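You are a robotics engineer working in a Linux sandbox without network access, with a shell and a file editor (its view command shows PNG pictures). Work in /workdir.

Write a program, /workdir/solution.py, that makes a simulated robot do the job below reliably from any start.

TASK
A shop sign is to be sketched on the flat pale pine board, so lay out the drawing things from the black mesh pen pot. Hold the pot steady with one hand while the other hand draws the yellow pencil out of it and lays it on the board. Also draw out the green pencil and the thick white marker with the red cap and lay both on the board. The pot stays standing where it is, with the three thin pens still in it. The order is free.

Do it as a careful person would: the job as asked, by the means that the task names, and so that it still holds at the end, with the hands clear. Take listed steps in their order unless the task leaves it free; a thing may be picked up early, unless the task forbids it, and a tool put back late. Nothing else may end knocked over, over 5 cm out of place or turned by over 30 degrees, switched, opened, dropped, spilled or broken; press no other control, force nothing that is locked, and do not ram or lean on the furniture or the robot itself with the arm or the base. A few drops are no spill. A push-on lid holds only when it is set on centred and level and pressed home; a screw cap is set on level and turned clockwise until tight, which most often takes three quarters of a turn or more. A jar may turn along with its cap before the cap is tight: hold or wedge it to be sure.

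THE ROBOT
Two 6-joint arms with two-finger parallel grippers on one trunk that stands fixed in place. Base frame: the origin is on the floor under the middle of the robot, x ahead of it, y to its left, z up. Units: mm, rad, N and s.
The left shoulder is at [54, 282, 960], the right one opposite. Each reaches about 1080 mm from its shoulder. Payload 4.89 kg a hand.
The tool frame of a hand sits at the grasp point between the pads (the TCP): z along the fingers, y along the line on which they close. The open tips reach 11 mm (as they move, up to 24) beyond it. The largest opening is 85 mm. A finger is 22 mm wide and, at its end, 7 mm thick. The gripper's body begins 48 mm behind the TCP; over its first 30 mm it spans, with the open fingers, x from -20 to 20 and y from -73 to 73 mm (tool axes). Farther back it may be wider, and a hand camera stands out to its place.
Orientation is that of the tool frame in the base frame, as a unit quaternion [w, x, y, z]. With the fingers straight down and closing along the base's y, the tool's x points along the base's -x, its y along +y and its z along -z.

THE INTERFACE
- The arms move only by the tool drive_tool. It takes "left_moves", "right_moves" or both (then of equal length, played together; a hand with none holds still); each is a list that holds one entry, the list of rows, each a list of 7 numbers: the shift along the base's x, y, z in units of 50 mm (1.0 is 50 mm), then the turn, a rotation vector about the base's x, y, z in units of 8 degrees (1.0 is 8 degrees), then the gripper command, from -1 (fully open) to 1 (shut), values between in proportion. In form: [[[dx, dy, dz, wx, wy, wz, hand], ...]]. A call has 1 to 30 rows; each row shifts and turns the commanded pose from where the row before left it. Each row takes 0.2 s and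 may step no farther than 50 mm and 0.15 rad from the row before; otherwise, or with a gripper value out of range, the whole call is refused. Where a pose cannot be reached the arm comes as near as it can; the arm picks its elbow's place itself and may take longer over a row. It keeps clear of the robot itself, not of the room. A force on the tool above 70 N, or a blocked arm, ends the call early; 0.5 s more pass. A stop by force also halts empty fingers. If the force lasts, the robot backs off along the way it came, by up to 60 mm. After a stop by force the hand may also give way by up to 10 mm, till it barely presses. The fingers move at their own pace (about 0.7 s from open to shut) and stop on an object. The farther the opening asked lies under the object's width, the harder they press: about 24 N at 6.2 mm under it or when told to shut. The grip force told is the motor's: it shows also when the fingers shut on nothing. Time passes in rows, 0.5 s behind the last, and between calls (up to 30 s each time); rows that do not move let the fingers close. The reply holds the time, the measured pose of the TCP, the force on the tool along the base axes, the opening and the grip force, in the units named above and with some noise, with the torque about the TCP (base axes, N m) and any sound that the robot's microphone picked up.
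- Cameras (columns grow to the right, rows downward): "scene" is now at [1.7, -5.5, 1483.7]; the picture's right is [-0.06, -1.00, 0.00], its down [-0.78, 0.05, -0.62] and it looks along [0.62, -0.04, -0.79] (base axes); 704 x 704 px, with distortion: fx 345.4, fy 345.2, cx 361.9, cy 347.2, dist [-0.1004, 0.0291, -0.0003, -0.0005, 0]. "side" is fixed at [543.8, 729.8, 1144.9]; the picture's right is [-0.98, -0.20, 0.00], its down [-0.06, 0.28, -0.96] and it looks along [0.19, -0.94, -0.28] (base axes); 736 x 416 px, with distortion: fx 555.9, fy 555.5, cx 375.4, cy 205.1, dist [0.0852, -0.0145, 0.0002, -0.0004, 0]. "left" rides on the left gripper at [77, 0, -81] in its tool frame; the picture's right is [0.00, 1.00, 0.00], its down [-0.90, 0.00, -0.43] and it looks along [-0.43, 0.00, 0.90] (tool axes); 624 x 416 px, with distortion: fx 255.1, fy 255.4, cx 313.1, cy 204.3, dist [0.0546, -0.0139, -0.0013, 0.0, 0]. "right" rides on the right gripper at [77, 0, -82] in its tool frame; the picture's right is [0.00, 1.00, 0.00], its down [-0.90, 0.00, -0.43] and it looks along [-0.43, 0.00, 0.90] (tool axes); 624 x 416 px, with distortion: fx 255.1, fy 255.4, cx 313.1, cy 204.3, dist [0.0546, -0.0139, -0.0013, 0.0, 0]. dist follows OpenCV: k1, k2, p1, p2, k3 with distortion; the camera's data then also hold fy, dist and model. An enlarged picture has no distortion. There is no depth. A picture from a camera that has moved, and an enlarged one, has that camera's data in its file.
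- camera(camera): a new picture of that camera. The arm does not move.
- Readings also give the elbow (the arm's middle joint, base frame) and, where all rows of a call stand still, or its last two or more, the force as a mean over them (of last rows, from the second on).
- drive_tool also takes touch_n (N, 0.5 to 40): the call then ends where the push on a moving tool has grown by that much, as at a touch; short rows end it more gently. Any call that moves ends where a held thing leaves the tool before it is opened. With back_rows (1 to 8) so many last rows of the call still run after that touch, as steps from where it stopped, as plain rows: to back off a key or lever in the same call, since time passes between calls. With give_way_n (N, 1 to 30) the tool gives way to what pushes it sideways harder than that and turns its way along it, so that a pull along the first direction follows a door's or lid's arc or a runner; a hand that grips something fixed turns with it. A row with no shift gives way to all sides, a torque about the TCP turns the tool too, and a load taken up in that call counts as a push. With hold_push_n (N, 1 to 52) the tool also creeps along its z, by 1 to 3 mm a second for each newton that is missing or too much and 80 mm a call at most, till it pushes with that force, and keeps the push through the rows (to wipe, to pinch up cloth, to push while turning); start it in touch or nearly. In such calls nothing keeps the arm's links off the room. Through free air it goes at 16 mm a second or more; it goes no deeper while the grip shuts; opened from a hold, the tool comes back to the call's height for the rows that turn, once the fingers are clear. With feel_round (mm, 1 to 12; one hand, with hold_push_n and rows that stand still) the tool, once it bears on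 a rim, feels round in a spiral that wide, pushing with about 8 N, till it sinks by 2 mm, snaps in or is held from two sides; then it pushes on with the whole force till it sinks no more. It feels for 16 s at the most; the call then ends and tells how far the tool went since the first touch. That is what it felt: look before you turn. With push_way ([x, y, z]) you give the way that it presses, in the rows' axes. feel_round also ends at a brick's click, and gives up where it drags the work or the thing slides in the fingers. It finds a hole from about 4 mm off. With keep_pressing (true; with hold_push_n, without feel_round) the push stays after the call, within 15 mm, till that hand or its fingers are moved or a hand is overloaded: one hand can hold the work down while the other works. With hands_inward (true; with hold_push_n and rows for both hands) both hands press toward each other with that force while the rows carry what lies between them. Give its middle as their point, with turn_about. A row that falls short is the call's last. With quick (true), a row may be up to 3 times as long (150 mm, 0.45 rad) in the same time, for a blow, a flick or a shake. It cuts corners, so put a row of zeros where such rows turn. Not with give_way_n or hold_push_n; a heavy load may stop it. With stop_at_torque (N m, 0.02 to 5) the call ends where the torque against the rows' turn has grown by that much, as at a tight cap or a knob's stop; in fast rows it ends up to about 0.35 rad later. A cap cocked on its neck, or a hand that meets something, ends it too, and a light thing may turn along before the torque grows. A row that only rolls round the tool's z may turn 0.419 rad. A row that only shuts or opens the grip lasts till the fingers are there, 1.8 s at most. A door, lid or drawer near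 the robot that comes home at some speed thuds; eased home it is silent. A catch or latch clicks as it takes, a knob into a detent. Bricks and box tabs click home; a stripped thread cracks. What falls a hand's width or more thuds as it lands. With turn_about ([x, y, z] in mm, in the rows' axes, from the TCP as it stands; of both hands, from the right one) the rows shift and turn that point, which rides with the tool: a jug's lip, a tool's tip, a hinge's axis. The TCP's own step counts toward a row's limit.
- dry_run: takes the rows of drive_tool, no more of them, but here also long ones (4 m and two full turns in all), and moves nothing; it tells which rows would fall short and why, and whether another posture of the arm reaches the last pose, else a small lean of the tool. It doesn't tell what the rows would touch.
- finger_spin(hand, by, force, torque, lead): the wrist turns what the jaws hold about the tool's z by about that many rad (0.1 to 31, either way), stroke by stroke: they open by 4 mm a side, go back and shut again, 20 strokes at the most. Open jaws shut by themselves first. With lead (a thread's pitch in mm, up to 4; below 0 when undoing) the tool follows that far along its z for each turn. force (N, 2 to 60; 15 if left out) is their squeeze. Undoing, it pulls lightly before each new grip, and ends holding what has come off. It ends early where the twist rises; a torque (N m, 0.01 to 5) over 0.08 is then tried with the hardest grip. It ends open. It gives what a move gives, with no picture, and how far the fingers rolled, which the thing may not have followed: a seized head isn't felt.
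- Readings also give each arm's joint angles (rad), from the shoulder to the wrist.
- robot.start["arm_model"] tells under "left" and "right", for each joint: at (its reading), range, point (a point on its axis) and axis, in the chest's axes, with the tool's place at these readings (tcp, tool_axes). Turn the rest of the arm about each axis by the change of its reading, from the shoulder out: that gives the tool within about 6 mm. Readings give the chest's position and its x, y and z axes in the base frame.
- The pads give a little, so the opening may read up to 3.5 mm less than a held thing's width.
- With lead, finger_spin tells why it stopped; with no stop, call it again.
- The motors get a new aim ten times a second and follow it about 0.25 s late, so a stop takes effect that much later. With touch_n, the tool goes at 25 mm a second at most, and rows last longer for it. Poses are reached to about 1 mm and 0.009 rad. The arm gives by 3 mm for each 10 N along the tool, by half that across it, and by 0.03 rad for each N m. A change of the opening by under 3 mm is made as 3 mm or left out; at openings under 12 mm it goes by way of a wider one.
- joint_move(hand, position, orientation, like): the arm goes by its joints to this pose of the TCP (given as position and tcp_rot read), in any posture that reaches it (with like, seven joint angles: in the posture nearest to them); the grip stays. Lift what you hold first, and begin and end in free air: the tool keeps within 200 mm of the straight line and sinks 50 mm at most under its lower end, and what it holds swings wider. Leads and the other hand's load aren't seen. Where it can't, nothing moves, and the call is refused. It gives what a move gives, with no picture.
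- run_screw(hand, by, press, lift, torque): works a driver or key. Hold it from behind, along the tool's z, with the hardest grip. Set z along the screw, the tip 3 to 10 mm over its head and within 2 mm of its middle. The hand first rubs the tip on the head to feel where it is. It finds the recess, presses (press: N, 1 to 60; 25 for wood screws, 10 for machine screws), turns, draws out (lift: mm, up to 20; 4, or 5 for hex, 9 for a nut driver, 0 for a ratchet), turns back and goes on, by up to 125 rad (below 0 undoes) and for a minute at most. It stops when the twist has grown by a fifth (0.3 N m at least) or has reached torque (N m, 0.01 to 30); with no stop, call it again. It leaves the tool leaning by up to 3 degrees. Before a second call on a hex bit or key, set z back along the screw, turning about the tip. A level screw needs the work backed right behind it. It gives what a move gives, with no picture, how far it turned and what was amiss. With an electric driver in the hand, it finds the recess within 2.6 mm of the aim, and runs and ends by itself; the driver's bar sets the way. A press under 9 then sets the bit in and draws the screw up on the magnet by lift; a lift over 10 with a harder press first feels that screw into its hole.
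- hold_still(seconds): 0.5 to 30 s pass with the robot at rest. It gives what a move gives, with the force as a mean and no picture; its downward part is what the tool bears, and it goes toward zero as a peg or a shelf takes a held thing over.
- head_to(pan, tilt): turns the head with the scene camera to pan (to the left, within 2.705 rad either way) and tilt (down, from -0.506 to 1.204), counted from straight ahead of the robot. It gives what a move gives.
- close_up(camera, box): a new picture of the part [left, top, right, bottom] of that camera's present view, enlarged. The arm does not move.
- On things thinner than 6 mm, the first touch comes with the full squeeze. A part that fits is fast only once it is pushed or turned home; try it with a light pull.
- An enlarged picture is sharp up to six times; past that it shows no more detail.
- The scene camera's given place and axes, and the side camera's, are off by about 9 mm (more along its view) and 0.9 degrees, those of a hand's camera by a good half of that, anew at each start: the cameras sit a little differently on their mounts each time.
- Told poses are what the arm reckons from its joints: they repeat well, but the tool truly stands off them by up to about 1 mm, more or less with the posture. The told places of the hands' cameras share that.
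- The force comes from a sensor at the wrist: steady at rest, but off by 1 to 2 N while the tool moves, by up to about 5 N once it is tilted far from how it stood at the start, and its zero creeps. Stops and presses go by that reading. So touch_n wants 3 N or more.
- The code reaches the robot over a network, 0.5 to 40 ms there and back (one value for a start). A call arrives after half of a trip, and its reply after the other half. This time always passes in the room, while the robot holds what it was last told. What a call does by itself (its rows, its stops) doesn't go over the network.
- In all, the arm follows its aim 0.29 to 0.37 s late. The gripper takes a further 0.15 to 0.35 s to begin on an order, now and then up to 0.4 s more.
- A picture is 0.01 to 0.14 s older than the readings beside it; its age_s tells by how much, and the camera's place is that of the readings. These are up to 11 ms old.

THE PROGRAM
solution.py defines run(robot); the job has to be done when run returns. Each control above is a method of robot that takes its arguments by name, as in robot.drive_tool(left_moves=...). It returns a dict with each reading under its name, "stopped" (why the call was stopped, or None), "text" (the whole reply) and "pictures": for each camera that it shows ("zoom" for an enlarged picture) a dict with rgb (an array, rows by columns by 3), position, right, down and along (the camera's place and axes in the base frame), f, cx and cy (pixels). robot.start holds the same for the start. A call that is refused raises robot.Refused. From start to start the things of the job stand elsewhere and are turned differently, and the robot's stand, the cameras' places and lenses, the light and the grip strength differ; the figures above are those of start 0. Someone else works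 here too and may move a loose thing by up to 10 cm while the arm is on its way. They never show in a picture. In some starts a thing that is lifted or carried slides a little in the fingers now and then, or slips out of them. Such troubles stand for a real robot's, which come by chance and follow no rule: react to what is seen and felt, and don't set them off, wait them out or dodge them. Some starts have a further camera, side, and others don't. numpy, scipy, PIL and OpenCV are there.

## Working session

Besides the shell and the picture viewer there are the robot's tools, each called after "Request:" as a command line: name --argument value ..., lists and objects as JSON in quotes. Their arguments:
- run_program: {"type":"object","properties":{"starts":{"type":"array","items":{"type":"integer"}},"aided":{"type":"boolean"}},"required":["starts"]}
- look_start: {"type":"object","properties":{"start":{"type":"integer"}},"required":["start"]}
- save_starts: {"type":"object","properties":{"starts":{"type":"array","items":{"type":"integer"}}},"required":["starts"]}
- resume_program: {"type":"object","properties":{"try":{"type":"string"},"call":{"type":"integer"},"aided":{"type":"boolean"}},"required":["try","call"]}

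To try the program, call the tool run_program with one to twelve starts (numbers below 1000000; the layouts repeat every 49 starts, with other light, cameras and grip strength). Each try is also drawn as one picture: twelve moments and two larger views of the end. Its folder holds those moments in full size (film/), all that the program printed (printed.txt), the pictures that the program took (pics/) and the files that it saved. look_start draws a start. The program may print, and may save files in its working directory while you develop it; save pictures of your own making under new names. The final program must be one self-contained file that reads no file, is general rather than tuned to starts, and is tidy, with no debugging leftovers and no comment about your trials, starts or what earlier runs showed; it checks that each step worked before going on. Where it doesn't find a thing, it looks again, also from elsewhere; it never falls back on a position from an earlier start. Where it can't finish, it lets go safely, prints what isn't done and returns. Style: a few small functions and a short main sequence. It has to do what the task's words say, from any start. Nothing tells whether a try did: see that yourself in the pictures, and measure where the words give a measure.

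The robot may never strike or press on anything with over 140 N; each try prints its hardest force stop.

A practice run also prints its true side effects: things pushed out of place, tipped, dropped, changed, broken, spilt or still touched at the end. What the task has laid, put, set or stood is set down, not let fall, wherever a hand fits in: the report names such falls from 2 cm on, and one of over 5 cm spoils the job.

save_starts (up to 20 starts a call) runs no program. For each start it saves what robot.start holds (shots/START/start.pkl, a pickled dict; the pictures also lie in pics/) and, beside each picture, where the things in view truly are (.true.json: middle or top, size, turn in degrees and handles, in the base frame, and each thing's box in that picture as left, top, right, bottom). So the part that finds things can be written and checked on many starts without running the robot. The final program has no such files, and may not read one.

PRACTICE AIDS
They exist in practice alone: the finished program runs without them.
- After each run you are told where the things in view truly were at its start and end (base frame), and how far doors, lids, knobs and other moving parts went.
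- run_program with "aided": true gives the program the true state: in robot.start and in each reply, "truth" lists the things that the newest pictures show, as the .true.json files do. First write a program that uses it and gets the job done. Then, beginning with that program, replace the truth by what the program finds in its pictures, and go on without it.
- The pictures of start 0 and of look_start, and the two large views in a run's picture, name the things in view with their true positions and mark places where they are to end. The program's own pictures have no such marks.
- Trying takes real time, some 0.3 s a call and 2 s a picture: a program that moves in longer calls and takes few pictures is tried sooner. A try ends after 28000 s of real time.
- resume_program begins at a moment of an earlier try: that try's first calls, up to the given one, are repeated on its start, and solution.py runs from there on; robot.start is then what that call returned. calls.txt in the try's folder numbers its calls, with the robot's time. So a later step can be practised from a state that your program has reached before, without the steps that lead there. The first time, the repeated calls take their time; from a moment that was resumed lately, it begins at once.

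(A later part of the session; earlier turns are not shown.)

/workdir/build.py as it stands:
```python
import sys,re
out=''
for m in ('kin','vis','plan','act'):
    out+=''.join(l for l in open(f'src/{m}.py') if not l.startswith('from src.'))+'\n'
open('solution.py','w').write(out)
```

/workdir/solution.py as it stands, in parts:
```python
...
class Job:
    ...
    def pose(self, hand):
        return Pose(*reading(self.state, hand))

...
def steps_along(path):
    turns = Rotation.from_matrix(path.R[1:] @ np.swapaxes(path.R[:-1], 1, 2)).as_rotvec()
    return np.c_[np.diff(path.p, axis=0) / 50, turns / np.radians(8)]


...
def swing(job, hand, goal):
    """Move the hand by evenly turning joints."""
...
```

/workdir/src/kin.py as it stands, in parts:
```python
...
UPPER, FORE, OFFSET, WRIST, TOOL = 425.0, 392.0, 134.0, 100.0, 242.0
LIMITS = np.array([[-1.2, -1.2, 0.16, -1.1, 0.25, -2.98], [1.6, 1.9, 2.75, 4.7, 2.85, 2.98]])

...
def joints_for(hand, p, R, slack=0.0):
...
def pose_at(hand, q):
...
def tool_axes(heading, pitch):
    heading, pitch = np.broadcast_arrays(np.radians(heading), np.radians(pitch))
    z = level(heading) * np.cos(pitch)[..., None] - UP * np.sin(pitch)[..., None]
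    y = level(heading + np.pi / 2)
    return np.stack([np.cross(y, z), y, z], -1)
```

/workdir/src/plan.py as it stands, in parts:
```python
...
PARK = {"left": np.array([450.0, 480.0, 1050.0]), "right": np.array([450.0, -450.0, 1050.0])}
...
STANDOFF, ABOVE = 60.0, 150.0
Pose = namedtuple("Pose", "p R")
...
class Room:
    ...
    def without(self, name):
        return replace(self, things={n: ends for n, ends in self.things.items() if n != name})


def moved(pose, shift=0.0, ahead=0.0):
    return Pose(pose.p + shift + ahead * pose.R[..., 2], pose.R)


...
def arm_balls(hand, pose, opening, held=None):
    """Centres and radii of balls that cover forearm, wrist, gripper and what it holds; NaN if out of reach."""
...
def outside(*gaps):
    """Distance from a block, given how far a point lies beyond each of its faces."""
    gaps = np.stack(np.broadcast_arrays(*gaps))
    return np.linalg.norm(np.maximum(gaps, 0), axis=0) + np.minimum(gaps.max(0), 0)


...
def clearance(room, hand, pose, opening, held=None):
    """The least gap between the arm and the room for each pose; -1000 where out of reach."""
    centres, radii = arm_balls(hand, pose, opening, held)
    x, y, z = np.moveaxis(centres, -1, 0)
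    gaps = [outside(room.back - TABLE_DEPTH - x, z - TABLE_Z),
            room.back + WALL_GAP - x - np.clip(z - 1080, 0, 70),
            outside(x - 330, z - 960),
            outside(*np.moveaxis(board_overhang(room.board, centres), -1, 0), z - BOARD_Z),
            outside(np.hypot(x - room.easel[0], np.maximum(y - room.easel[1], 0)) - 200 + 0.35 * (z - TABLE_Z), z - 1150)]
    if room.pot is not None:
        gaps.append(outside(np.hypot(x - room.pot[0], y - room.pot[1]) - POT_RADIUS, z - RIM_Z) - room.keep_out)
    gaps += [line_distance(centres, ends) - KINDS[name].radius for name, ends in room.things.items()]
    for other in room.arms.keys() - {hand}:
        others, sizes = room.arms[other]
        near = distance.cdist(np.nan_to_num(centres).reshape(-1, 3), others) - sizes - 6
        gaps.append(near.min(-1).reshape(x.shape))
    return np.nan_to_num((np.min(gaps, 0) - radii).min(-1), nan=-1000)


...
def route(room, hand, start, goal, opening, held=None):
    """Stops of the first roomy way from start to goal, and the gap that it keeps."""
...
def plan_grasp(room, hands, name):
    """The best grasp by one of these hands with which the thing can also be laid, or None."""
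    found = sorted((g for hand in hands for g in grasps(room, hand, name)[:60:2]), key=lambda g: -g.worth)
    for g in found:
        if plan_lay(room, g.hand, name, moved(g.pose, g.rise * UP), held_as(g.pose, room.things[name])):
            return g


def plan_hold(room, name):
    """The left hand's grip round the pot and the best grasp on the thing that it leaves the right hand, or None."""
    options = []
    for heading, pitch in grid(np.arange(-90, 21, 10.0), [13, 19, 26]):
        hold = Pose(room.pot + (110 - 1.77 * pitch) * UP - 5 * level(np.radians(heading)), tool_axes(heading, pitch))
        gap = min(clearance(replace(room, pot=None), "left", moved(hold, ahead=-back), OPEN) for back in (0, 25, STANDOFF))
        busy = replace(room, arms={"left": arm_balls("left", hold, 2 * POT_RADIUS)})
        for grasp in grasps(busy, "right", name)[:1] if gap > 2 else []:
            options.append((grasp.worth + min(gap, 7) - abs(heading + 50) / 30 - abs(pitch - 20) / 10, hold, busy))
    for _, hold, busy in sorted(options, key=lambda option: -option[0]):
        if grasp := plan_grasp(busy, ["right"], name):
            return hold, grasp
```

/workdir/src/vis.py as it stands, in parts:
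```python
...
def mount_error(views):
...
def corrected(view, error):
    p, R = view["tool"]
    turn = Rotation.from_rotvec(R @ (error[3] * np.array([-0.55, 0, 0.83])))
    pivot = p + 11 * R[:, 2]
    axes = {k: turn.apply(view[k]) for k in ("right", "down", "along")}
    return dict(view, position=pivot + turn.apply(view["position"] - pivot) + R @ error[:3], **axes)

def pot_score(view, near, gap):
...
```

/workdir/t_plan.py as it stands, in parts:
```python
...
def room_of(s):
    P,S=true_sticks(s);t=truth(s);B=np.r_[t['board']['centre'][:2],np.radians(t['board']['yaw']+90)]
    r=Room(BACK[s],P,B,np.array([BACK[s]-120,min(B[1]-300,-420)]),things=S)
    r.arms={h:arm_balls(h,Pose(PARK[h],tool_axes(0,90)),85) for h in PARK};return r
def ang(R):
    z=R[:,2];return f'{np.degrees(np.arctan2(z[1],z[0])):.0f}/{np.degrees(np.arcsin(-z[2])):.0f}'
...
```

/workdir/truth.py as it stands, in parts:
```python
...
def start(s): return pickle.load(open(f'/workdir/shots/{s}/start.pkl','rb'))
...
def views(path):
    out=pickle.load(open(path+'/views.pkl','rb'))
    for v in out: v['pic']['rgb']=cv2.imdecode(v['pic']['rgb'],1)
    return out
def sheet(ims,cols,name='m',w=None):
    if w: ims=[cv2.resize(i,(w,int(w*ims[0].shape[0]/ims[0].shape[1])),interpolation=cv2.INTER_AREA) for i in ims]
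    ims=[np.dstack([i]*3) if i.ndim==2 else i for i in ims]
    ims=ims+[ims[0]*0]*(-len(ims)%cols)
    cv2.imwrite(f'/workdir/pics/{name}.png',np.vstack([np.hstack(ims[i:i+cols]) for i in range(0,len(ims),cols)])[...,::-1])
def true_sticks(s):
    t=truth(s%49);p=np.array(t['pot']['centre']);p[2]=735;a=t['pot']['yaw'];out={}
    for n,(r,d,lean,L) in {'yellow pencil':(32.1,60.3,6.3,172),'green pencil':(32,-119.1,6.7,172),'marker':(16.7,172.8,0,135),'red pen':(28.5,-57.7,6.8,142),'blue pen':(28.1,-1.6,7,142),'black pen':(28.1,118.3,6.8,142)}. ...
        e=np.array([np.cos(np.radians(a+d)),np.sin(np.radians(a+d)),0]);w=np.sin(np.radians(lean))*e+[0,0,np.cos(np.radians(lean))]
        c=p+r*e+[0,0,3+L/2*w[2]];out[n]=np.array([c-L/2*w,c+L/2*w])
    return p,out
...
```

Request:
run_program --starts '[1,2,3,4,5,6]' --aided true

```text
start 1: the program ran to its end; ended at 373 s after 170 calls; force stops 0; side effects: none; picture: runs/009_start1/film.png
truly, at the start (base frame, mm): pen pot middle [831.0, 80.0, 784.0], turned -32.0 degrees; pencil middle [859.0, 95.0, 824.0], turned -151.0 degrees; pine board middle [731.0, -148.0, 745.0], turned -131.0 degrees; pencil middle [803.0, 64.0, 824.0], turned 30.0 degrees; marker pen middle [818.0, 90.0, 806.0], turned 74.0 degrees; table easel middle [808.0, -520.0, 938.0], turned -138.0 degrees; pen middle [831.0, 51.0, 810.0], turned 88.0 degrees; pen middle [854.0, 64.0, 810.0], turned 150.0 degrees; pen middle [833.0, 108.0, 810.0], turned -96.0 degrees
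truly, at the end (base frame, mm): pen pot middle [831.0, 80.0, 784.0], turned -32.0 degrees; pencil middle [859.0, 95.0, 824.0], turned -151.0 degrees; pine board middle [731.0, -148.0, 745.0], turned -131.0 degrees; pencil middle [803.0, 64.0, 824.0], turned 30.0 degrees; marker pen middle [818.0, 90.0, 806.0], turned 74.0 degrees; table easel middle [808.0, -520.0, 938.0], turned -138.0 degrees
7.1, 53.86, 877.53] [0.68, 0.57, -0.47] 13.98
[311] route left 2 33.49
Trying again: the left hand did not get where it was sent: None
[329] head 928.0 [832.0, 92.0, 735.0] 0.58797145 [737.08, -133.2, 2.43] 0.88650095
[356] survey [3.78, -0.32, -6.68, 0.0] [-0.67, -0.46, 3.21, 0.0] 929.49 [831.49, 80.75, 735.0] 0.5014218 [731.69, -146.77, 2.39] 0.77376354
[356]    yellow pencil 0.43 0.00199668 [[850.0, 89.0, 738.0], [868.0, 101.0, 909.0]]
[356]    green pencil 0.58 0.00060754886 [[815.0, 72.0, 738.0], [792.0, 60.0, 908.0]]
[356]    marker 0.55 0.0402615 [[816.0, 93.0, 738.0], [819.0, 91.0, 873.0]]
[356]    red pen 0.4 0.0 [[834.0, 62.0, 738.0], [830.0, 43.0, 879.0]]
[356]    blue pen 0.46 0.0 [[851.0, 71.0, 738.0], [860.0, 62.0, 879.0]]
[356]    black pen 0.32 0.0 [[826.0, 112.0, 738.0], [827.0, 111.0, 880.0]]
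[356] plan green pencil left [787.06, 54.04, 877.49] [0.68, 0.57, -0.47] 13.98
[356] route left 2 33.43
Trying again: the left hand did not get where it was sent: None




























































































































































































































































































































































































































































































































































































































































































































































































































































































































































































































































































































































































































































































































































































































































































































































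END 373.5

start 2: the program ran to its end; ended at 331 s after 155 calls; force stops 0; side effects: none; picture: runs/009_start2/film.png
truly, at the start (base frame, mm): pen pot middle [665.0, 143.0, 784.0], turned 23.0 degrees; pencil middle [669.0, 175.0, 824.0], turned -96.0 degrees; pine board middle [741.0, -94.0, 745.0], turned -139.0 degrees; pencil middle [662.0, 111.0, 824.0], turned 85.0 degrees; marker pen middle [649.0, 138.0, 806.0], turned 130.0 degrees; pen middle [643.0, 160.0, 810.0], turned -41.0 degrees; pen middle [691.0, 153.0, 810.0], turned -155.0 degrees; pen middle [689.0, 127.0, 810.0], turned 143.0 degrees; table easel middle [808.0, -520.0, 938.0], turned -138.0 degrees
truly, at the end (base frame, mm): pen pot middle [665.0, 143.0, 784.0], turned 23.0 degrees; pencil middle [668.0, 174.0, 824.0], turned -95.0 degrees; pine board middle [741.0, -94.0, 745.0], turned -139.0 degrees; pencil middle [785.0, -58.0, 759.0], turned -49.0 degrees; marker pen middle [649.0, 138.0, 806.0], turned 130.0 degrees; table easel middle [808.0, -520.0, 938.0], turned -138.0 degrees; pen middle [643.0, 160.0, 810.0], turned -40.0 degrees
92] plan yellow pencil right [669.16, 173.06, 897.2] [-0.03, 0.69, -0.72] 12.28
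[292] route left 1 -5.15
Trying again: the left arm has no free way
[304] head 924.0 [668.0, 144.0, 735.0] 0.767056 [739.67, -93.08, 2.27] 0.84391284
[330] survey [2.15, -1.61, -6.47, 0.01] [0.28, 4.29, 1.04, -0.0] 928.45 [665.45, 142.66, 735.0] 0.508045 [742.03, -95.89, 2.26] 0.8228885
[330]    yellow pencil 0.42 0.0017242011 [[669.0, 161.0, 738.0], [669.0, 187.0, 908.0]]
[330]    green pencil 0.17 0.607193 [[842.0, -125.0, 759.0], [729.0, 4.0, 759.0]]
[330]    marker 0.48 0.03607893 [[650.0, 140.0, 738.0], [650.0, 140.0, 873.0]]
[330]    red pen 0.42 0.0 [[682.0, 130.0, 738.0], [695.0, 121.0, 879.0]]
[330]    blue pen 0.46 0.0 [[686.0, 152.0, 738.0], [697.0, 158.0, 879.0]]
[330]    black pen 0.57 0.0 [[649.0, 154.0, 738.0], [639.0, 164.0, 879.0]]
[330] plan yellow pencil right [669.03, 173.09, 897.14] [-0.03, 0.69, -0.72] 12.29
[330] route left 1 -5.54
Trying again: the left arm has no free way


















































































































































































































































































































































































































































































































































































































































































































































































































































































































































































































































































































































































































































































































































































































































































































































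









END 330.5

start 3: the program ran to its end; ended at 287 s after 133 calls; force stops 0; side effects: none; picture: runs/009_start3/film.png
truly, at the start (base frame, mm): pen pot middle [706.0, 341.0, 784.0], turned -101.0 degrees; pencil middle [730.0, 320.0, 824.0], turned 140.0 degrees; pine board middle [678.0, -109.0, 745.0], turned -8.0 degrees; pencil middle [682.0, 361.0, 824.0], turned -39.0 degrees; marker pen middle [711.0, 357.0, 806.0], turned 6.0 degrees; pen middle [679.0, 330.0, 810.0], turned 19.0 degrees; pen middle [700.0, 313.0, 810.0], turned 81.0 degrees; pen middle [733.0, 349.0, 810.0], turned -165.0 degrees
truly, at the end (base frame, mm): pen pot middle [705.0, 340.0, 784.0], turned -102.0 degrees; pencil middle [615.0, -101.0, 759.0], turned -97.0 degrees; pine board middle [678.0, -109.0, 745.0], turned -8.0 degrees; pencil middle [728.0, -114.0, 759.0], turned -96.0 degrees; marker pen middle [672.0, -109.0, 765.0], turned -96.0 degrees; pen middle [678.0, 330.0, 809.0], turned 18.0 degrees; table easel middle [808.0, -470.0, 938.0], turned -138.0 degrees; pen middle [701.0, 312.0, 810.0], turned 98.0 degrees; pen middle [732.0, 348.0, 810.0], turned -166.0 degrees; dust cloth middle [418.0, -759.0, 756.0], its own corners [[579.0, -820.0, 736.0], [400.0, -809.0, 736.0], [250.0, -709.0, 736.0], [471.0, -701.0, 738.0]], 20% lying open
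] route left 2 27.03
[236] board [28.88, -42.41, -1.44] 0.3345185 16.7
[240] down [0.34, 0.45, 1.94] [-0.1, -0.6, 3.3] 16.7
[250] head 941.0 [713.0, 348.0, 735.0] 0.8091051 [685.53, -102.96, 1.43] 0.98147714
[278] survey [3.66, -0.17, -1.11, 0.0] [-1.38, 5.22, -3.51, 0.0] 923.65 [703.65, 338.88, 735.0] 0.5204536 [671.26, -108.59, 1.46] 0.95746684
[278]    yellow pencil 0.02 0.44669136 [[603.0, -186.0, 759.0], [624.0, -15.0, 759.0]]
[278]    green pencil 0.02 0.23036955 [[718.0, -200.0, 759.0], [735.0, -29.0, 759.0]]
[278]    head green pencil 0.262387 [[728.0, -195.0, 759.0], [746.0, -24.0, 759.0]]
[287]    near green pencil 0.2853861 [[719.0, -199.0, 759.0], [735.0, -28.0, 759.0]]
[287]    marker 0.2 0.468981 [[664.0, -175.0, 764.0], [682.0, -41.0, 764.0]]
[287]    red pen 0.47 0.0 [[683.0, 333.0, 738.0], [669.0, 328.0, 879.0]]
[287]    blue pen 0.39 0.0 [[700.0, 320.0, 738.0], [701.0, 304.0, 879.0]]
[287]    black pen 0.55 0.0 [[721.0, 347.0, 738.0], [736.0, 348.0, 879.0]]


































































































































































































































































































































































































































































































































































































































































































































































































































































































































































































































































































































































































































































































































































































































































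

























































































END 287.1

start 4: the program crashed; ended at 38 s after 20 calls; force stops 0; side effects: none; picture: runs/009_start4/film.png
truly, at the start (base frame, mm): pen pot middle [855.0, 286.0, 784.0], turned 116.0 degrees; pencil middle [823.0, 288.0, 824.0], turned -3.0 degrees; pine board middle [768.0, -74.0, 745.0], turned -163.0 degrees; pencil middle [887.0, 284.0, 824.0], turned 178.0 degrees; marker pen middle [860.0, 270.0, 806.0], turned -138.0 degrees; pen middle [844.0, 311.0, 810.0], turned -62.0 degrees; pen middle [839.0, 263.0, 810.0], turned 52.0 degrees; pen middle [870.0, 310.0, 810.0], turned -124.0 degrees; earring card middle [906.0, 470.0, 1306.0], turned -90.0 degrees
truly, at the end (base frame, mm): pen pot middle [855.0, 286.0, 784.0], turned 116.0 degrees; pencil middle [823.0, 288.0, 824.0], turned -3.0 degrees; pine board middle [768.0, -74.0, 745.0], turned -163.0 degrees; pencil middle [887.0, 284.0, 824.0], turned 178.0 degrees; marker pen middle [860.0, 270.0, 806.0], turned -138.0 degrees; table easel middle [808.0, -470.0, 938.0], turned -138.0 degrees; dust cloth middle [418.0, -759.0, 756.0], its own corners [[579.0, -820.0, 736.0], [400.0, -809.0, 736.0], [250.0, -709.0, 736.0], [471.0, -701.0, 738.0]], 20% lying open
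5, -8.38, -5.32, -0.01] 927.85 [854.85, 284.87, 735.0] 0.45543772 [768.11, -73.22, 1.87] 0.79505855
[34]    yellow pencil 0.4 0.0051607657 [[835.0, 287.0, 738.0], [810.0, 288.0, 908.0]]
[34]    green pencil 0.35 0.0 [[875.0, 284.0, 738.0], [896.0, 283.0, 909.0]]
[34]    marker 0.24 0.036328286 [[855.0, 269.0, 738.0], [859.0, 271.0, 873.0]]
[34]    head marker 0.09115195 [[919.0, -423.0, 744.0], [1053.0, -438.0, 744.0]]




























































































































































































































































































































































































































































































































































































































































































































































































































































































































































































































































































































































































































































































































































































































































































































































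END 37.7
Traceback (most recent call last):
  File "solution.py", line 773, in run
    survey(job)
    ~~~~~~^^^^^
  File "solution.py", line 668, in survey
    lying, lying_fit = find_lying(calibrated(job, views[0]), name, room.board, *around(lying.mean(0), 120))
                                                  ~~~~~^^^
IndexError: list index out of range

start 5: the program ran to its end; ended at 346 s after 168 calls; force stops 0; side effects: none; picture: runs/009_start5/film.png
truly, at the start (base frame, mm): pen pot middle [685.0, 226.0, 784.0], turned 132.0 degrees; pencil middle [654.0, 219.0, 824.0], turned 13.0 degrees; pine board middle [833.0, -187.0, 745.0], turned -89.0 degrees; pencil middle [716.0, 233.0, 824.0], turned -166.0 degrees; marker pen middle [695.0, 212.0, 806.0], turned -121.0 degrees; pen middle [667.0, 247.0, 810.0], turned -46.0 degrees; pen middle [693.0, 253.0, 810.0], turned -108.0 degrees; pen middle [676.0, 199.0, 810.0], turned 68.0 degrees
truly, at the end (base frame, mm): pen pot middle [685.0, 226.0, 784.0], turned 132.0 degrees; pencil middle [654.0, 219.0, 824.0], turned 13.0 degrees; pine board middle [833.0, -187.0, 745.0], turned -89.0 degrees; pencil middle [831.0, -129.0, 759.0], turned -169.0 degrees; marker pen middle [695.0, 212.0, 806.0], turned -121.0 degrees; pen middle [667.0, 247.0, 810.0], turned -46.0 degrees; table easel middle [858.0, -520.0, 938.0], turned -138.0 degrees; pen middle [693.0, 253.0, 810.0], turned -108.0 degrees; pen middle [676.0, 199.0, 810.0], turned 68.0 degrees
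llow pencil right [636.04, 213.56, 880.23] [0.69, 0.32, -0.64] 12.93
[310] route left 1 -3.74
Trying again: the left arm has no free way
[320] head 994.0 [694.0, 232.0, 735.0] 0.75198674 [851.13, -185.5, 0.03] 0.96916527
[346] survey [9.55, -4.66, -5.85, -0.01] [4.03, -1.51, -4.8, 0.01] 976.38 [684.38, 225.58, 735.0] 0.5409802 [834.06, -185.66, 0.07] 0.72067547
[346]    yellow pencil 0.52 0.092332415 [[665.0, 222.0, 738.0], [641.0, 217.0, 908.0]]
[346]    green pencil 0.14 0.51731706 [[745.0, -146.0, 759.0], [914.0, -111.0, 759.0]]
[346]    marker 0.47 0.025522893 [[696.0, 214.0, 738.0], [692.0, 212.0, 873.0]]
[346]    red pen 0.39 0.0 [[691.0, 246.0, 738.0], [696.0, 261.0, 879.0]]
[346]    blue pen 0.56 0.0 [[670.0, 242.0, 738.0], [658.0, 252.0, 879.0]]
[346]    black pen 0.52 0.0 [[672.0, 201.0, 738.0], [672.0, 194.0, 880.0]]
[346] plan yellow pencil right [635.97, 213.55, 880.26] [0.69, 0.32, -0.64] 12.98
[346] route left 1 -3.72
Trying again: the left arm has no free way


































































































































































































































































































































































































































































































































































































































































































































































































































































































































































































































































































































































































































































































































































































































































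

























































































END 346.5

start 6: the program crashed; ended at 147 s after 62 calls; force stops 0; side effects: none; picture: runs/009_start6/film.png
truly, at the start (base frame, mm): pen pot middle [698.0, 97.0, 784.0], turned 98.0 degrees; pencil middle [668.0, 109.0, 824.0], turned -21.0 degrees; pine board middle [772.0, -187.0, 745.0], turned -84.0 degrees; pencil middle [728.0, 85.0, 824.0], turned 160.0 degrees; marker pen middle [698.0, 80.0, 806.0], turned -156.0 degrees; pen middle [695.0, 125.0, 810.0], turned -80.0 degrees; pen middle [720.0, 115.0, 810.0], turned -142.0 degrees; table easel middle [858.0, -520.0, 938.0], turned -138.0 degrees; pen middle [675.0, 80.0, 810.0], turned 34.0 degrees; earring card middle [956.0, 420.0, 1306.0], turned -90.0 degrees
truly, at the end (base frame, mm): pen pot middle [701.0, 98.0, 784.0], turned 100.0 degrees; pencil middle [672.0, 109.0, 824.0], turned -24.0 degrees; pine board middle [772.0, -187.0, 745.0], turned -84.0 degrees; pencil middle [760.0, -134.0, 759.0], turned 6.0 degrees; marker pen middle [702.0, 81.0, 806.0], turned -153.0 degrees; pen middle [695.0, 125.0, 810.0], turned -63.0 degrees; pen middle [722.0, 117.0, 809.0], turned -140.0 degrees; pen middle [681.0, 79.0, 810.0], turned 58.0 degrees; table easel middle [858.0, -520.0, 938.0], turned -138.0 degrees
































































































































































































































































































































































































































































































































































































































































































































































































































































































































































































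








































































































































































































































END 146.7
Traceback (most recent call last):
  File "solution.py", line 777, in run
    move_one(job, names)
    ~~~~~~~~^^^^^^^^^^^^
  File "solution.py", line 750, in move_one
    lay(job, name, grasp.hand, pick(job, name, grasp))
                               ~~~~^^^^^^^^^^^^^^^^^^
  File "solution.py", line 685, in pick
    raise Failed(f"the {name} is not where it was")
<run_path>.Failed: the yellow pencil is not where it was

During handling of the above exception, another exception occurred:

Traceback (most recent call last):
  File "solution.py", line 781, in run
    withdraw(job, hand)
    ~~~~~~~~^^^^^^^^^^^
  File "solution.py", line 763, in withdraw
    park(job, replace(job.room, keep_out=30.0), hand)
    ~~~~^^^^^^^^^^^^^^^^^^^^^^^^^^^^^^^^^^^^^^^^^^^^^
  File "solution.py", line 589, in park
    travel(job, room, hand, Pose(PARK[hand], tool_axes(0, 90)))
    ~~~~~~^^^^^^^^^^^^^^^^^^^^^^^^^^^^^^^^^^^^^^^^^^^^^^^^^^^^^
  File "solution.py", line 578, in travel
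    raise Failed(f"the {hand} arm has no free way")
<run_path>.Failed: the left arm has no free way
```

```bash
cd /workdir && ls runs/009_start1; grep -v '^$' runs/009_start6/printed.txt | cut -c1-200 | sed -n 20,40p; sed -n 18,26p runs/009_start1/calls.txt | cut -c1-420
```

```text
calls.txt
film
film.png
pics
printed.txt
solution.py
views.pkl
[103]    blue pen 0.33 0.0 [[698.0, 119.0, 738.0], [693.0, 134.0, 879.0]]
[103]    black pen 0.41 0.0 [[683.0, 86.0, 738.0], [673.0, 79.0, 879.0]]
[103] plan yellow pencil right [663.71, 104.09, 890.2] [-0.11, 0.61, -0.79] 12.67
[129] hold gap 80.0 30.4 [-2.5, -2.2, 4.0]
[134] aim yellow pencil right 0.0698452 [0.18, -2.64] -2.33
Trying again: the yellow pencil is not where it was
[147] route left 2 -4.47
END 146.7
Traceback (most recent call last):
  File "solution.py", line 777, in run
    move_one(job, names)
    ~~~~~~~~^^^^^^^^^^^^
  File "solution.py", line 750, in move_one
    lay(job, name, grasp.hand, pick(job, name, grasp))
                               ~~~~^^^^^^^^^^^^^^^^^^
  File "solution.py", line 685, in pick
    raise Failed(f"the {name} is not where it was")
<run_path>.Failed: the yellow pencil is not where it was
During handling of the above exception, another exception occurred:
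Traceback (most recent call last):
18 30.8 s close_up
19 34.3 s drive_tool
20 42.5 s drive_tool
21 44.6 s drive_tool
22 46.9 s drive_tool
23 51.5 s drive_tool
24 52.5 s head_to
25 52.6 s camera
26 52.6 s close_up
```

```bash
cd /workdir && python3 -c "
from truth import *
V=views('runs/009_start6');W=views('runs/009_start3');X=views('runs/009_start4')
ims=[v for v in V if v['tag'] in ('hold','aim yellow pencil')]+[[v for v in W if v['tag']=='board'][-1]]+[v for v in X if v['tag']=='pot']+[[v for v in W if v['tag']=='hold'][-1]]
sheet([cv2.resize(v['pic']['rgb'],(624,416)) for v in ims],3,w=480)"
```

```text
(no output)
```

View /workdir/pics/m.png

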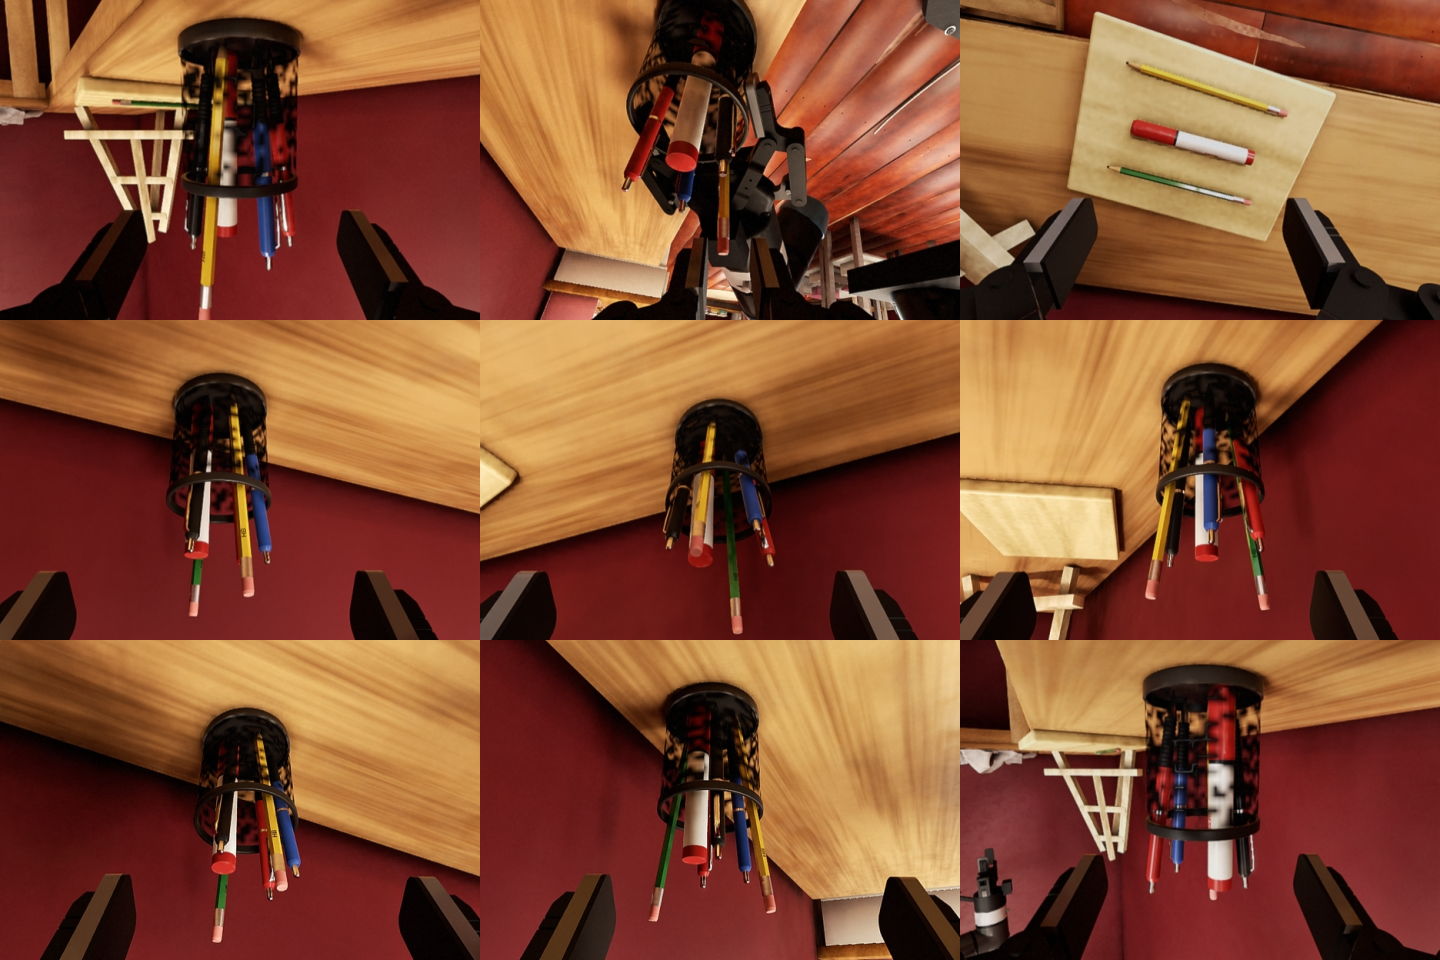

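```bash
cd /workdir && cat > t_dbg.py <<'E'
from t_plan import *
np.set_printoptions(suppress=True,precision=2)
r=room_of(1);g=plan_grasp(r,PARK,'green pencil');so=moved(g.pose,ahead=-60)
P=Pose(PARK['left'],tool_axes(0,90))
st,gap=route(r,'left',P,so,21)
for p in [P]+st+[g.pose]: print(p.p,joints_for('left',*p))
print(pose_at('left',joints_for('left',*so))[2])
print(start(1)['arm_model']['left'])
for s in (2,5):
    r=room_of(s).without('green pencil');h,g=plan_hold(r,'yellow pencil');print(ang(h.R),h.p)
    for b in (0,30,60,85):
        p=moved(h,ahead=-b);c,rad=arm_balls('left',p,85);d=outside(c[:,0]-330,c[:,2]-960)-rad;i=d.argmin()
        print(b,clearance(r,'left',p,85),d[i],i,c[i],joints_for('left',*p))
E
python3 t_dbg.py
```

```text
[ 450.  480. 1050.] [-0.5  -0.27  2.04  1.77  1.57 -0.5 ]
[ 747.35   19.26 1030.  ] [0.62 0.76 1.25 2.45 2.6  1.09]
[747.35  19.26 906.3 ] [0.62 0.92 1.31 2.67 2.6  1.09]
[787.94  53.32 878.13] [0.55 1.   1.27 2.8  2.56 0.98]
[[ 255.31  111.2  1217.22]
 [ 335.44  223.55 1217.22]
 [ 587.83   43.54  977.3 ]
 [ 510.02  -65.55  977.3 ]
 [ 583.67 -118.08 1019.91]
 [ 658.07  -55.65  968.27]]
{'at': [0.19443, 0.06528, 0.0, 1.80415, 1.86995, 1.57115, 0.1946], 'range': [[-2.96706, 2.96706], [-1.65806, 1.95477], [0.0, 0.0], [0.03491, 2.86234], [-1.15192, 4.76475], [-2.96706, 2.96706], [-3.05433, 3.05433]], 'point': [[60.0, 420.0, 0.0], [33.3, 284.6, 0.0], [33.3, 284.6, 0.0], [85.9, 407.8, 424.1], [453.5, 335.4, 308.7], [428.9, 210.8, 308.7], [527.1, 191.5, 208.8]], 'axis': [[0.0, 0.0, -1.0], [0.1932, 0.9812, 0.0], [0.0, 0.0, 0.0], [0.1932, 0.9812, 0.0], [-0.1932, -0.9812, 0.0], [0.9812, -0.1932, 0.0005], [-0.0005, -0.0003, 1.0]], 'slides': [False, False, False, False, False, False, False], 'tcp': [527.2, 191.5, 66.7], 'tool_axes': [[-1.0, -0.0002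, -0.0005], [-0.0002, 1.0, 0.0003], [0.0005, 0.0003, -1.0]]}
-50/19 [661.79 146.83 811.37]
0 1.883021137133781 66.21070057674808 5 [439.21 450.48 940.69] [-0.08  0.99  2.05  4.07  0.69 -0.43]
30 8.381823322369428 44.033144566749854 5 [417.03 468.31 952.84] [-0.13  0.95  2.13  4.08  0.64 -0.48]
60 19.88674653915558 19.88674653915558 8 [392.89 499.03 828.26] [-0.19  0.91  2.21  4.08  0.6  -0.53]
85 -6.217930677353593 -6.217930677353593 8 [366.78 511.38 839.39] [-0.25  0.88  2.28  4.06  0.55 -0.59]
-60/19 [682.5  230.33 811.37]
0 1.8830211371337882 55.14534696116462 5 [427.8  527.18 968.28] [-0.28  0.92  2.04  3.56  0.41 -0.93]
30 8.381823322369428 35.68609381484468 5 [403.38 541.83 988.4 ] [-0.34  0.85  2.11  3.45  0.38 -1.05]
60 14.719677128645117 14.719677128645117 6 [387.72 558.77 953.23] [-0.4   0.78  2.18  3.3   0.35 -1.21]
85 -3.2596252382696917 -3.2596252382696917 6 [367.11 569.01 974.21] [-0.45  0.71  2.23  3.14  0.34 -1.35]
```

View /workdir/runs/009_start1/film.png

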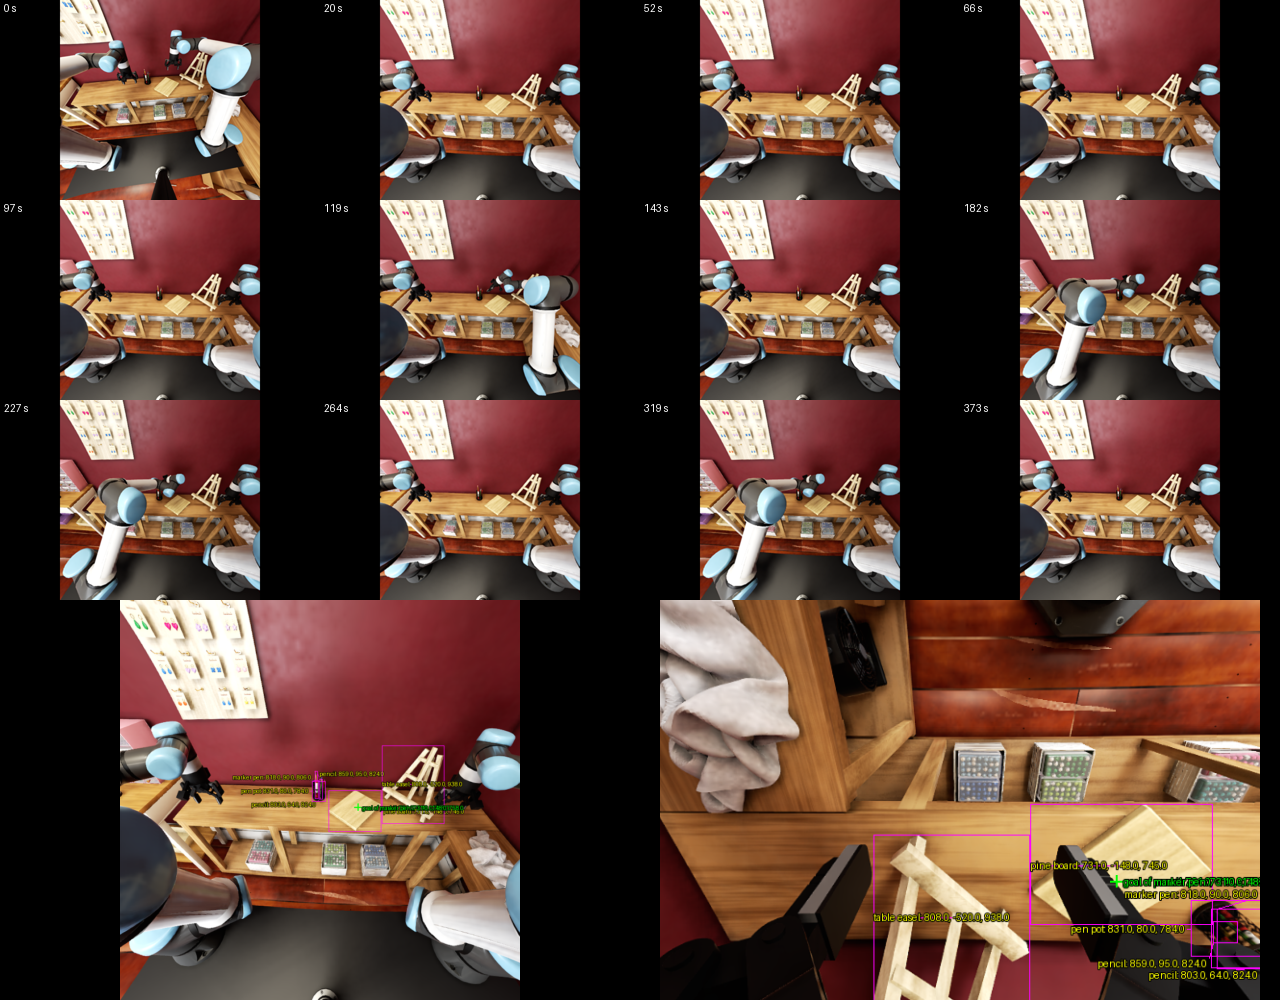

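```bash
cd /workdir && cat > /tmp/probe.py <<'E'

def run(robot):
    job = Job(robot)
    for hand in PARK:
        swing(job, hand, Pose(PARK[hand], tool_axes(0, 90)))
    q0=joints_for('left',*job.pose('left'));out=[]
    rng=np.random.default_rng(0)
    qs=[np.array([0.62,0.92,1.31,2.67,2.6,1.09])]+[np.array([0.2,0.3,1.3,rng.uniform(0.3,4.5),rng.choice([rng.uniform(2.0,2.85),rng.uniform(.25,1.0)],p=[.75,.25]),rng.uniform(-2.9,2.9)]) for _ in range(330)]
    for q in qs:
        via=np.r_[q[:4],1.57,q[5]]
        Q=np.vstack([np.linspace(q0,via,13),np.linspace(via,q,15)[1:]])
        st=steps_along(Pose(*pose_at('left',Q)[:2]))
        try: r=robot.dry_run(left_moves=[np.c_[st,np.full(len(st),0.5)].tolist()])
        except robot.Refused as e: r=dict(text='REF '+str(e))
        out.append((Q,r))
    pickle.dump(out,open('dry.pkl','wb'))
    print(out[0][1])
E
python3 build.py; cat /tmp/probe.py >> solution.py
```

```text
(no output)
```

Request:
run_program --starts '[1]' --aided true

```text
start 1: the program ran to its end; ended at 7 s after 333 calls; force stops 0; side effects: none; picture: runs/010_start1/film.png
truly, at the start (base frame, mm): pen pot middle [831.0, 80.0, 784.0], turned -32.0 degrees; pencil middle [859.0, 95.0, 824.0], turned -151.0 degrees; pine board middle [731.0, -148.0, 745.0], turned -131.0 degrees; pencil middle [803.0, 64.0, 824.0], turned 30.0 degrees; marker pen middle [818.0, 90.0, 806.0], turned 74.0 degrees; table easel middle [808.0, -520.0, 938.0], turned -138.0 degrees; pen middle [831.0, 51.0, 810.0], turned 88.0 degrees; pen middle [854.0, 64.0, 810.0], turned 150.0 degrees; pen middle [833.0, 108.0, 810.0], turned -96.0 degrees
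truly, at the end (base frame, mm): pen pot middle [831.0, 80.0, 784.0], turned -32.0 degrees; pencil middle [859.0, 95.0, 824.0], turned -151.0 degrees; pine board middle [731.0, -148.0, 745.0], turned -131.0 degrees; pencil middle [803.0, 64.0, 824.0], turned 30.0 degrees; marker pen middle [818.0, 90.0, 806.0], turned 74.0 degrees; table easel middle [808.0, -520.0, 938.0], turned -138.0 degrees
{'stopped': None, 'text': "left hand would fall short: row 26 (row 26: the arm would meet the robot's body; short by 13.0 mm and 0.052 rad; no clear posture reaches the last pose from here; it does with the tool turned by [-0.087, -0.087, -0.227] rad about the base axes)", 'left hand would fall short': "row 26 (row 26: the arm would meet the robot's body; short by 13.0 mm and 0.052 rad; no clear posture reaches the last pose from here; it does with the tool turned by [-0.087, -0.087, -0.227] rad about the base axes)", 'truth': [{'name': 'pen pot', 'centre': [831.0, 80.0, 784.0], 'size': [80.0, 80.0, 98.0], 'yaw': -32.0, 'tilt': 0, 'foot_top_z': [735.0, 833.0]}, {'name': 'pencil', 'centre': [859.0, 95.0, 824.0], 'size': [172.0, 8.0, 8.0], 'yaw': -151.0, 'tilt': 96, 'foot_top_z': [738.0, 910.0]}, {'name': 'pine board', 'centre': [731.0, -148.0, 745.0], 'size': [200.0, 260.0, 20.0], 'yaw': -131.0, 'tilt': 0, 'foot_top_z': [735.0, 755.0]}, {'name': 'pencil', 'centre': [803.0, 64.0, 824.0], 'size': [172.0, 8.0, 8.0], 'yaw': 30.0, 'tilt': 83, 'foot_top_z': [738.0, 910.0]}, {'name': 'marker pen', 'centre': [818.0, 90.0, 806.0], 'size': [135.0, 20.0, 18.0], 'yaw': 74.0, 'tilt': 90, 'foot_top_z': [739.0, 874.0]}, {'name': 'table easel', 'centre': [808.0, -520.0, 938.0], 'size': [320.0, 244.0, 406.0], 'yaw': -138.0, 'tilt': 0, 'foot_top_z': [735.0, 1141.0]}], 'pictures': {}}
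```

```bash
cd /workdir && cat > t_dbg.py <<'E'
from t_plan import *
import re,collections
np.set_printoptions(suppress=True,precision=2,linewidth=200)
D=pickle.load(open('runs/010_start1/dry.pkl','rb'))
print(collections.Counter(re.sub(r'[-\d.]+','#',r['text'])[:110] for Q,r in D).most_common(8))
def own(q):
    p,R,links=pose_at('left',q);c,rad=arm_balls('left',Pose(p,R),21)
    if np.isnan(c).any(): return np.nan,0,0
    d=distance.cdist(c[:10],c[16:])-rad[:10,None]-rad[16:];i,j=np.unravel_index(d.argmin(),d.shape);return d.min(),i,j
ok=[];bad=[]
for Q,r in D:
    m=re.search(r'row (\d+): (.*?);',r['text'])
    if m: k=int(m.group(1));bad.append((Q[k],Q[k-1],m.group(2)))
    else: ok.append(Q[-1])
print(len(ok),len(bad))
print('ok lowest',np.sort([own(q)[0] for q in ok])[:20])
for q,qp,w in sorted(bad,key=lambda b:-own(b[0])[0])[:25]: print(q[3:],np.round(own(q)),round(own(qp)[0]),w)
print(np.sort([own(b[0])[0] for b in bad]).round())
E
python3 t_dbg.py
```

```text
[('every row is in reach', 307), ("left hand would fall short: row # (row #: the arm would meet the robot's body; short by # mm and # rad; no cle", 8), ("left hand would fall short: row #, # (row #: the arm would meet the robot's body; short by # mm and # rad; no ", 7), ("left hand would fall short: row #, #, # (row #: the arm would meet the robot's body; short by # mm and # rad; ", 5), ("left hand would fall short: row #, #, #, # (row #: the arm would meet the robot's body; short by # mm and # ra", 1), ("left hand would fall short: row #, # (row #: the arm would meet the robot's body; short by # mm and # rad; ano", 1), ("left hand would fall short: row # (row #: the arm would meet the robot's body; short by # mm and # rad; anothe", 1), ("left hand would fall short: row #, #, #, #, # (row #: the arm would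 meet the robot's body; short by # mm and #", 1)]
307 24
ok lowest [-28.62 -28.22 -25.76 -22.7  -22.66 -22.36 -21.05 -19.97 -17.17 -12.59  -9.62  -5.07  -4.99  -4.91  -4.42  -4.41  -2.82  -1.96  -0.67   0.85]
[2.55 2.57 0.72] [28.  9. 75.] 31 the arm would meet the robot's body
[1.91 2.57 0.87] [28.  9. 75.] 31 the arm would meet the robot's body
[ 2.94  2.59 -2.19] [28.  9. 75.] 31 the arm would meet the robot's body
[2.67 2.6  1.09] [27.  9. 75.] 30 the arm would meet the robot's body
[1.66 2.6  0.85] [27.  9. 75.] 30 the arm would meet the robot's body
[1.5  2.6  0.92] [27.  9. 75.] 30 the arm would meet the robot's body
[1.48 2.61 0.64] [27.  9. 75.] 30 the arm would meet the robot's body
[2.83 2.64 1.42] [26.  9. 75.] 29 the arm would meet the robot's body
[ 1.33  2.65 -2.14] [26.  9. 75.] 29 the arm would meet the robot's body
[ 3.04  2.67 -1.53] [25.  9. 75.] 28 the arm would meet the robot's body
[2.81 2.67 1.42] [25.  9. 75.] 28 the arm would meet the robot's body
[ 3.75  2.68 -1.85] [25.  8. 62.] 28 the arm would meet the robot's body
[4.01 2.67 0.33] [25.  7. 74.] 28 the arm would meet the robot's body
[1.14 2.7  0.56] [24.  9. 75.] 27 the arm would meet the robot's body
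[ 0.36  2.51 -1.94] [24.  6. 58.] 26 the arm would meet the robot's body
[ 2.35  2.71 -1.54] [24.  9. 75.] 27 the arm would meet the robot's body
[0.33 2.46 1.09] [24.  6. 25.] 26 the arm would meet the robot's body
[2.08 2.75 1.68] [23.  9. 75.] 26 the arm would meet the robot's body
[2.06 2.75 1.64] [23.  9. 75.] 26 the arm would meet the robot's body
[0.33 2.47 1.34] [23.  6. 25.] 27 the arm would meet the robot's body
[ 1.45  2.8  -1.5 ] [20.  8. 62.] 24 the arm would meet the robot's body
[ 0.3   2.54 -1.44] [19.  6. 62.] 22 the arm would meet the robot's body
[3.97 2.74 1.41] [19.  6. 76.] 26 the arm would meet the robot's body
[ 4.5   2.58 -2.02] [-15.   5.  77.] -5 the arm would meet the robot's body
[-15.  19.  19.  20.  23.  23.  23.  24.  24.  24.  24.  25.  25.  25.  25.  26.  26.  27.  27.  27.  27.  28.  28.  28.]
```

```bash
cd /workdir && python3 - <<'E'
k=open('src/kin.py').read()
k=k.replace('[[-1.2, -1.2, 0.16, -1.1, 0.25, -2.98], [1.6, 1.9, 2.75, 4.7, 2.85, 2.98]]','[[-1.2, -1.2, 0.16, 0.3, 0.3, -2.98], [1.6, 1.9, 2.75, 4.5, 2.4, 2.98]]')
open('src/kin.py','w').write(k)
p=open('src/plan.py').read()
p=p.replace('outside(x - 330, z - 960)','outside(x - 240, z - 960)')
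p=p.replace('for back in (0, 25, STANDOFF))','for back in (0, 25, 55, 85))')
open('src/plan.py','w').write(p)
E
cat > t_hold.py <<'E'
from truth import *
from src.plan import *
import sys
for d in sys.argv[1:]:
    V=views(d);s=int(d.split('start')[1]);P,S=true_sticks(s)
    fv=[v['pic'] for v in V if v['tag']=='pot' and v['pic']['hand']=='left'][:6]
    if not any(v['tag']=='hold' for v in V): continue
    err=mount_error(fv)[0]
    for v in V:
        if v['tag']=='hold':
            p=corrected(v['pic'],err);side=p['tool'][1][:,1];sh=np.arange(-40,40.1,.25)
            sc=pot_score(p,P,1.0)(P+sh[:,None]*side)
            print(s,'pot lateral from hand',((P-p['tool'][0])@side).round(1),'seen',((P-p['tool'][0])@side+sh[sc.argmax()]).round(1),sc.max().round(2),sc[np.abs(sh)>12].max().round(2),'own mount',mount_error([v['pic']])[0].round(2),err.round(2))
E
python3 t_hold.py runs/008_start0 runs/009_start3 runs/009_start6
(python3 t_plan.py $(seq 0 24) > /tmp/a.txt & python3 t_plan.py $(seq 25 48) > /tmp/b.txt; wait); cat /tmp/a.txt /tmp/b.txt | grep -E "NONE| c[0-4] | c-"
```

```text
0 pot lateral from hand -0.1 seen 9.7 0.18 0.16 own mount [-8.36 -0.82  0.91  0.01] [-8.02 -1.4  -0.27  0.01]
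3 pot lateral from hand 1.7 seen 7.7 0.16 0.14 own mount [2.95 0.1  0.1  0.01] [ 3.79 -0.17 -1.36  0.  ]
6 pot lateral from hand -2.4 seen 4.1 0.2 0.15 own mount [-0.57 -0.65  1.6  -0.  ] [ 0.44 -0.96  0.16 -0.  ]
32: g:l -65/28 c13 w14 n2 | m:l -72/16 c10 w11 n2 |  NONE ['yellow pencil'] 31s
42: g:l 40/28 c10 w13 n1 | m:l 55/40 c6 w10 n2 |  NONE ['yellow pencil'] 31s
43: g:l 2/40 c11 w12 n2 | hold -50/19 y:r 40/28 c12 w14 n2 | m:l -42/46 c0 w2 n1 |  15s
45: g:l -27/40 c12 w12 n2 | hold -50/19 y:r 48/28 c12 w14 n2 | m:l -42/52 c0 w3 n2 |  16s
```

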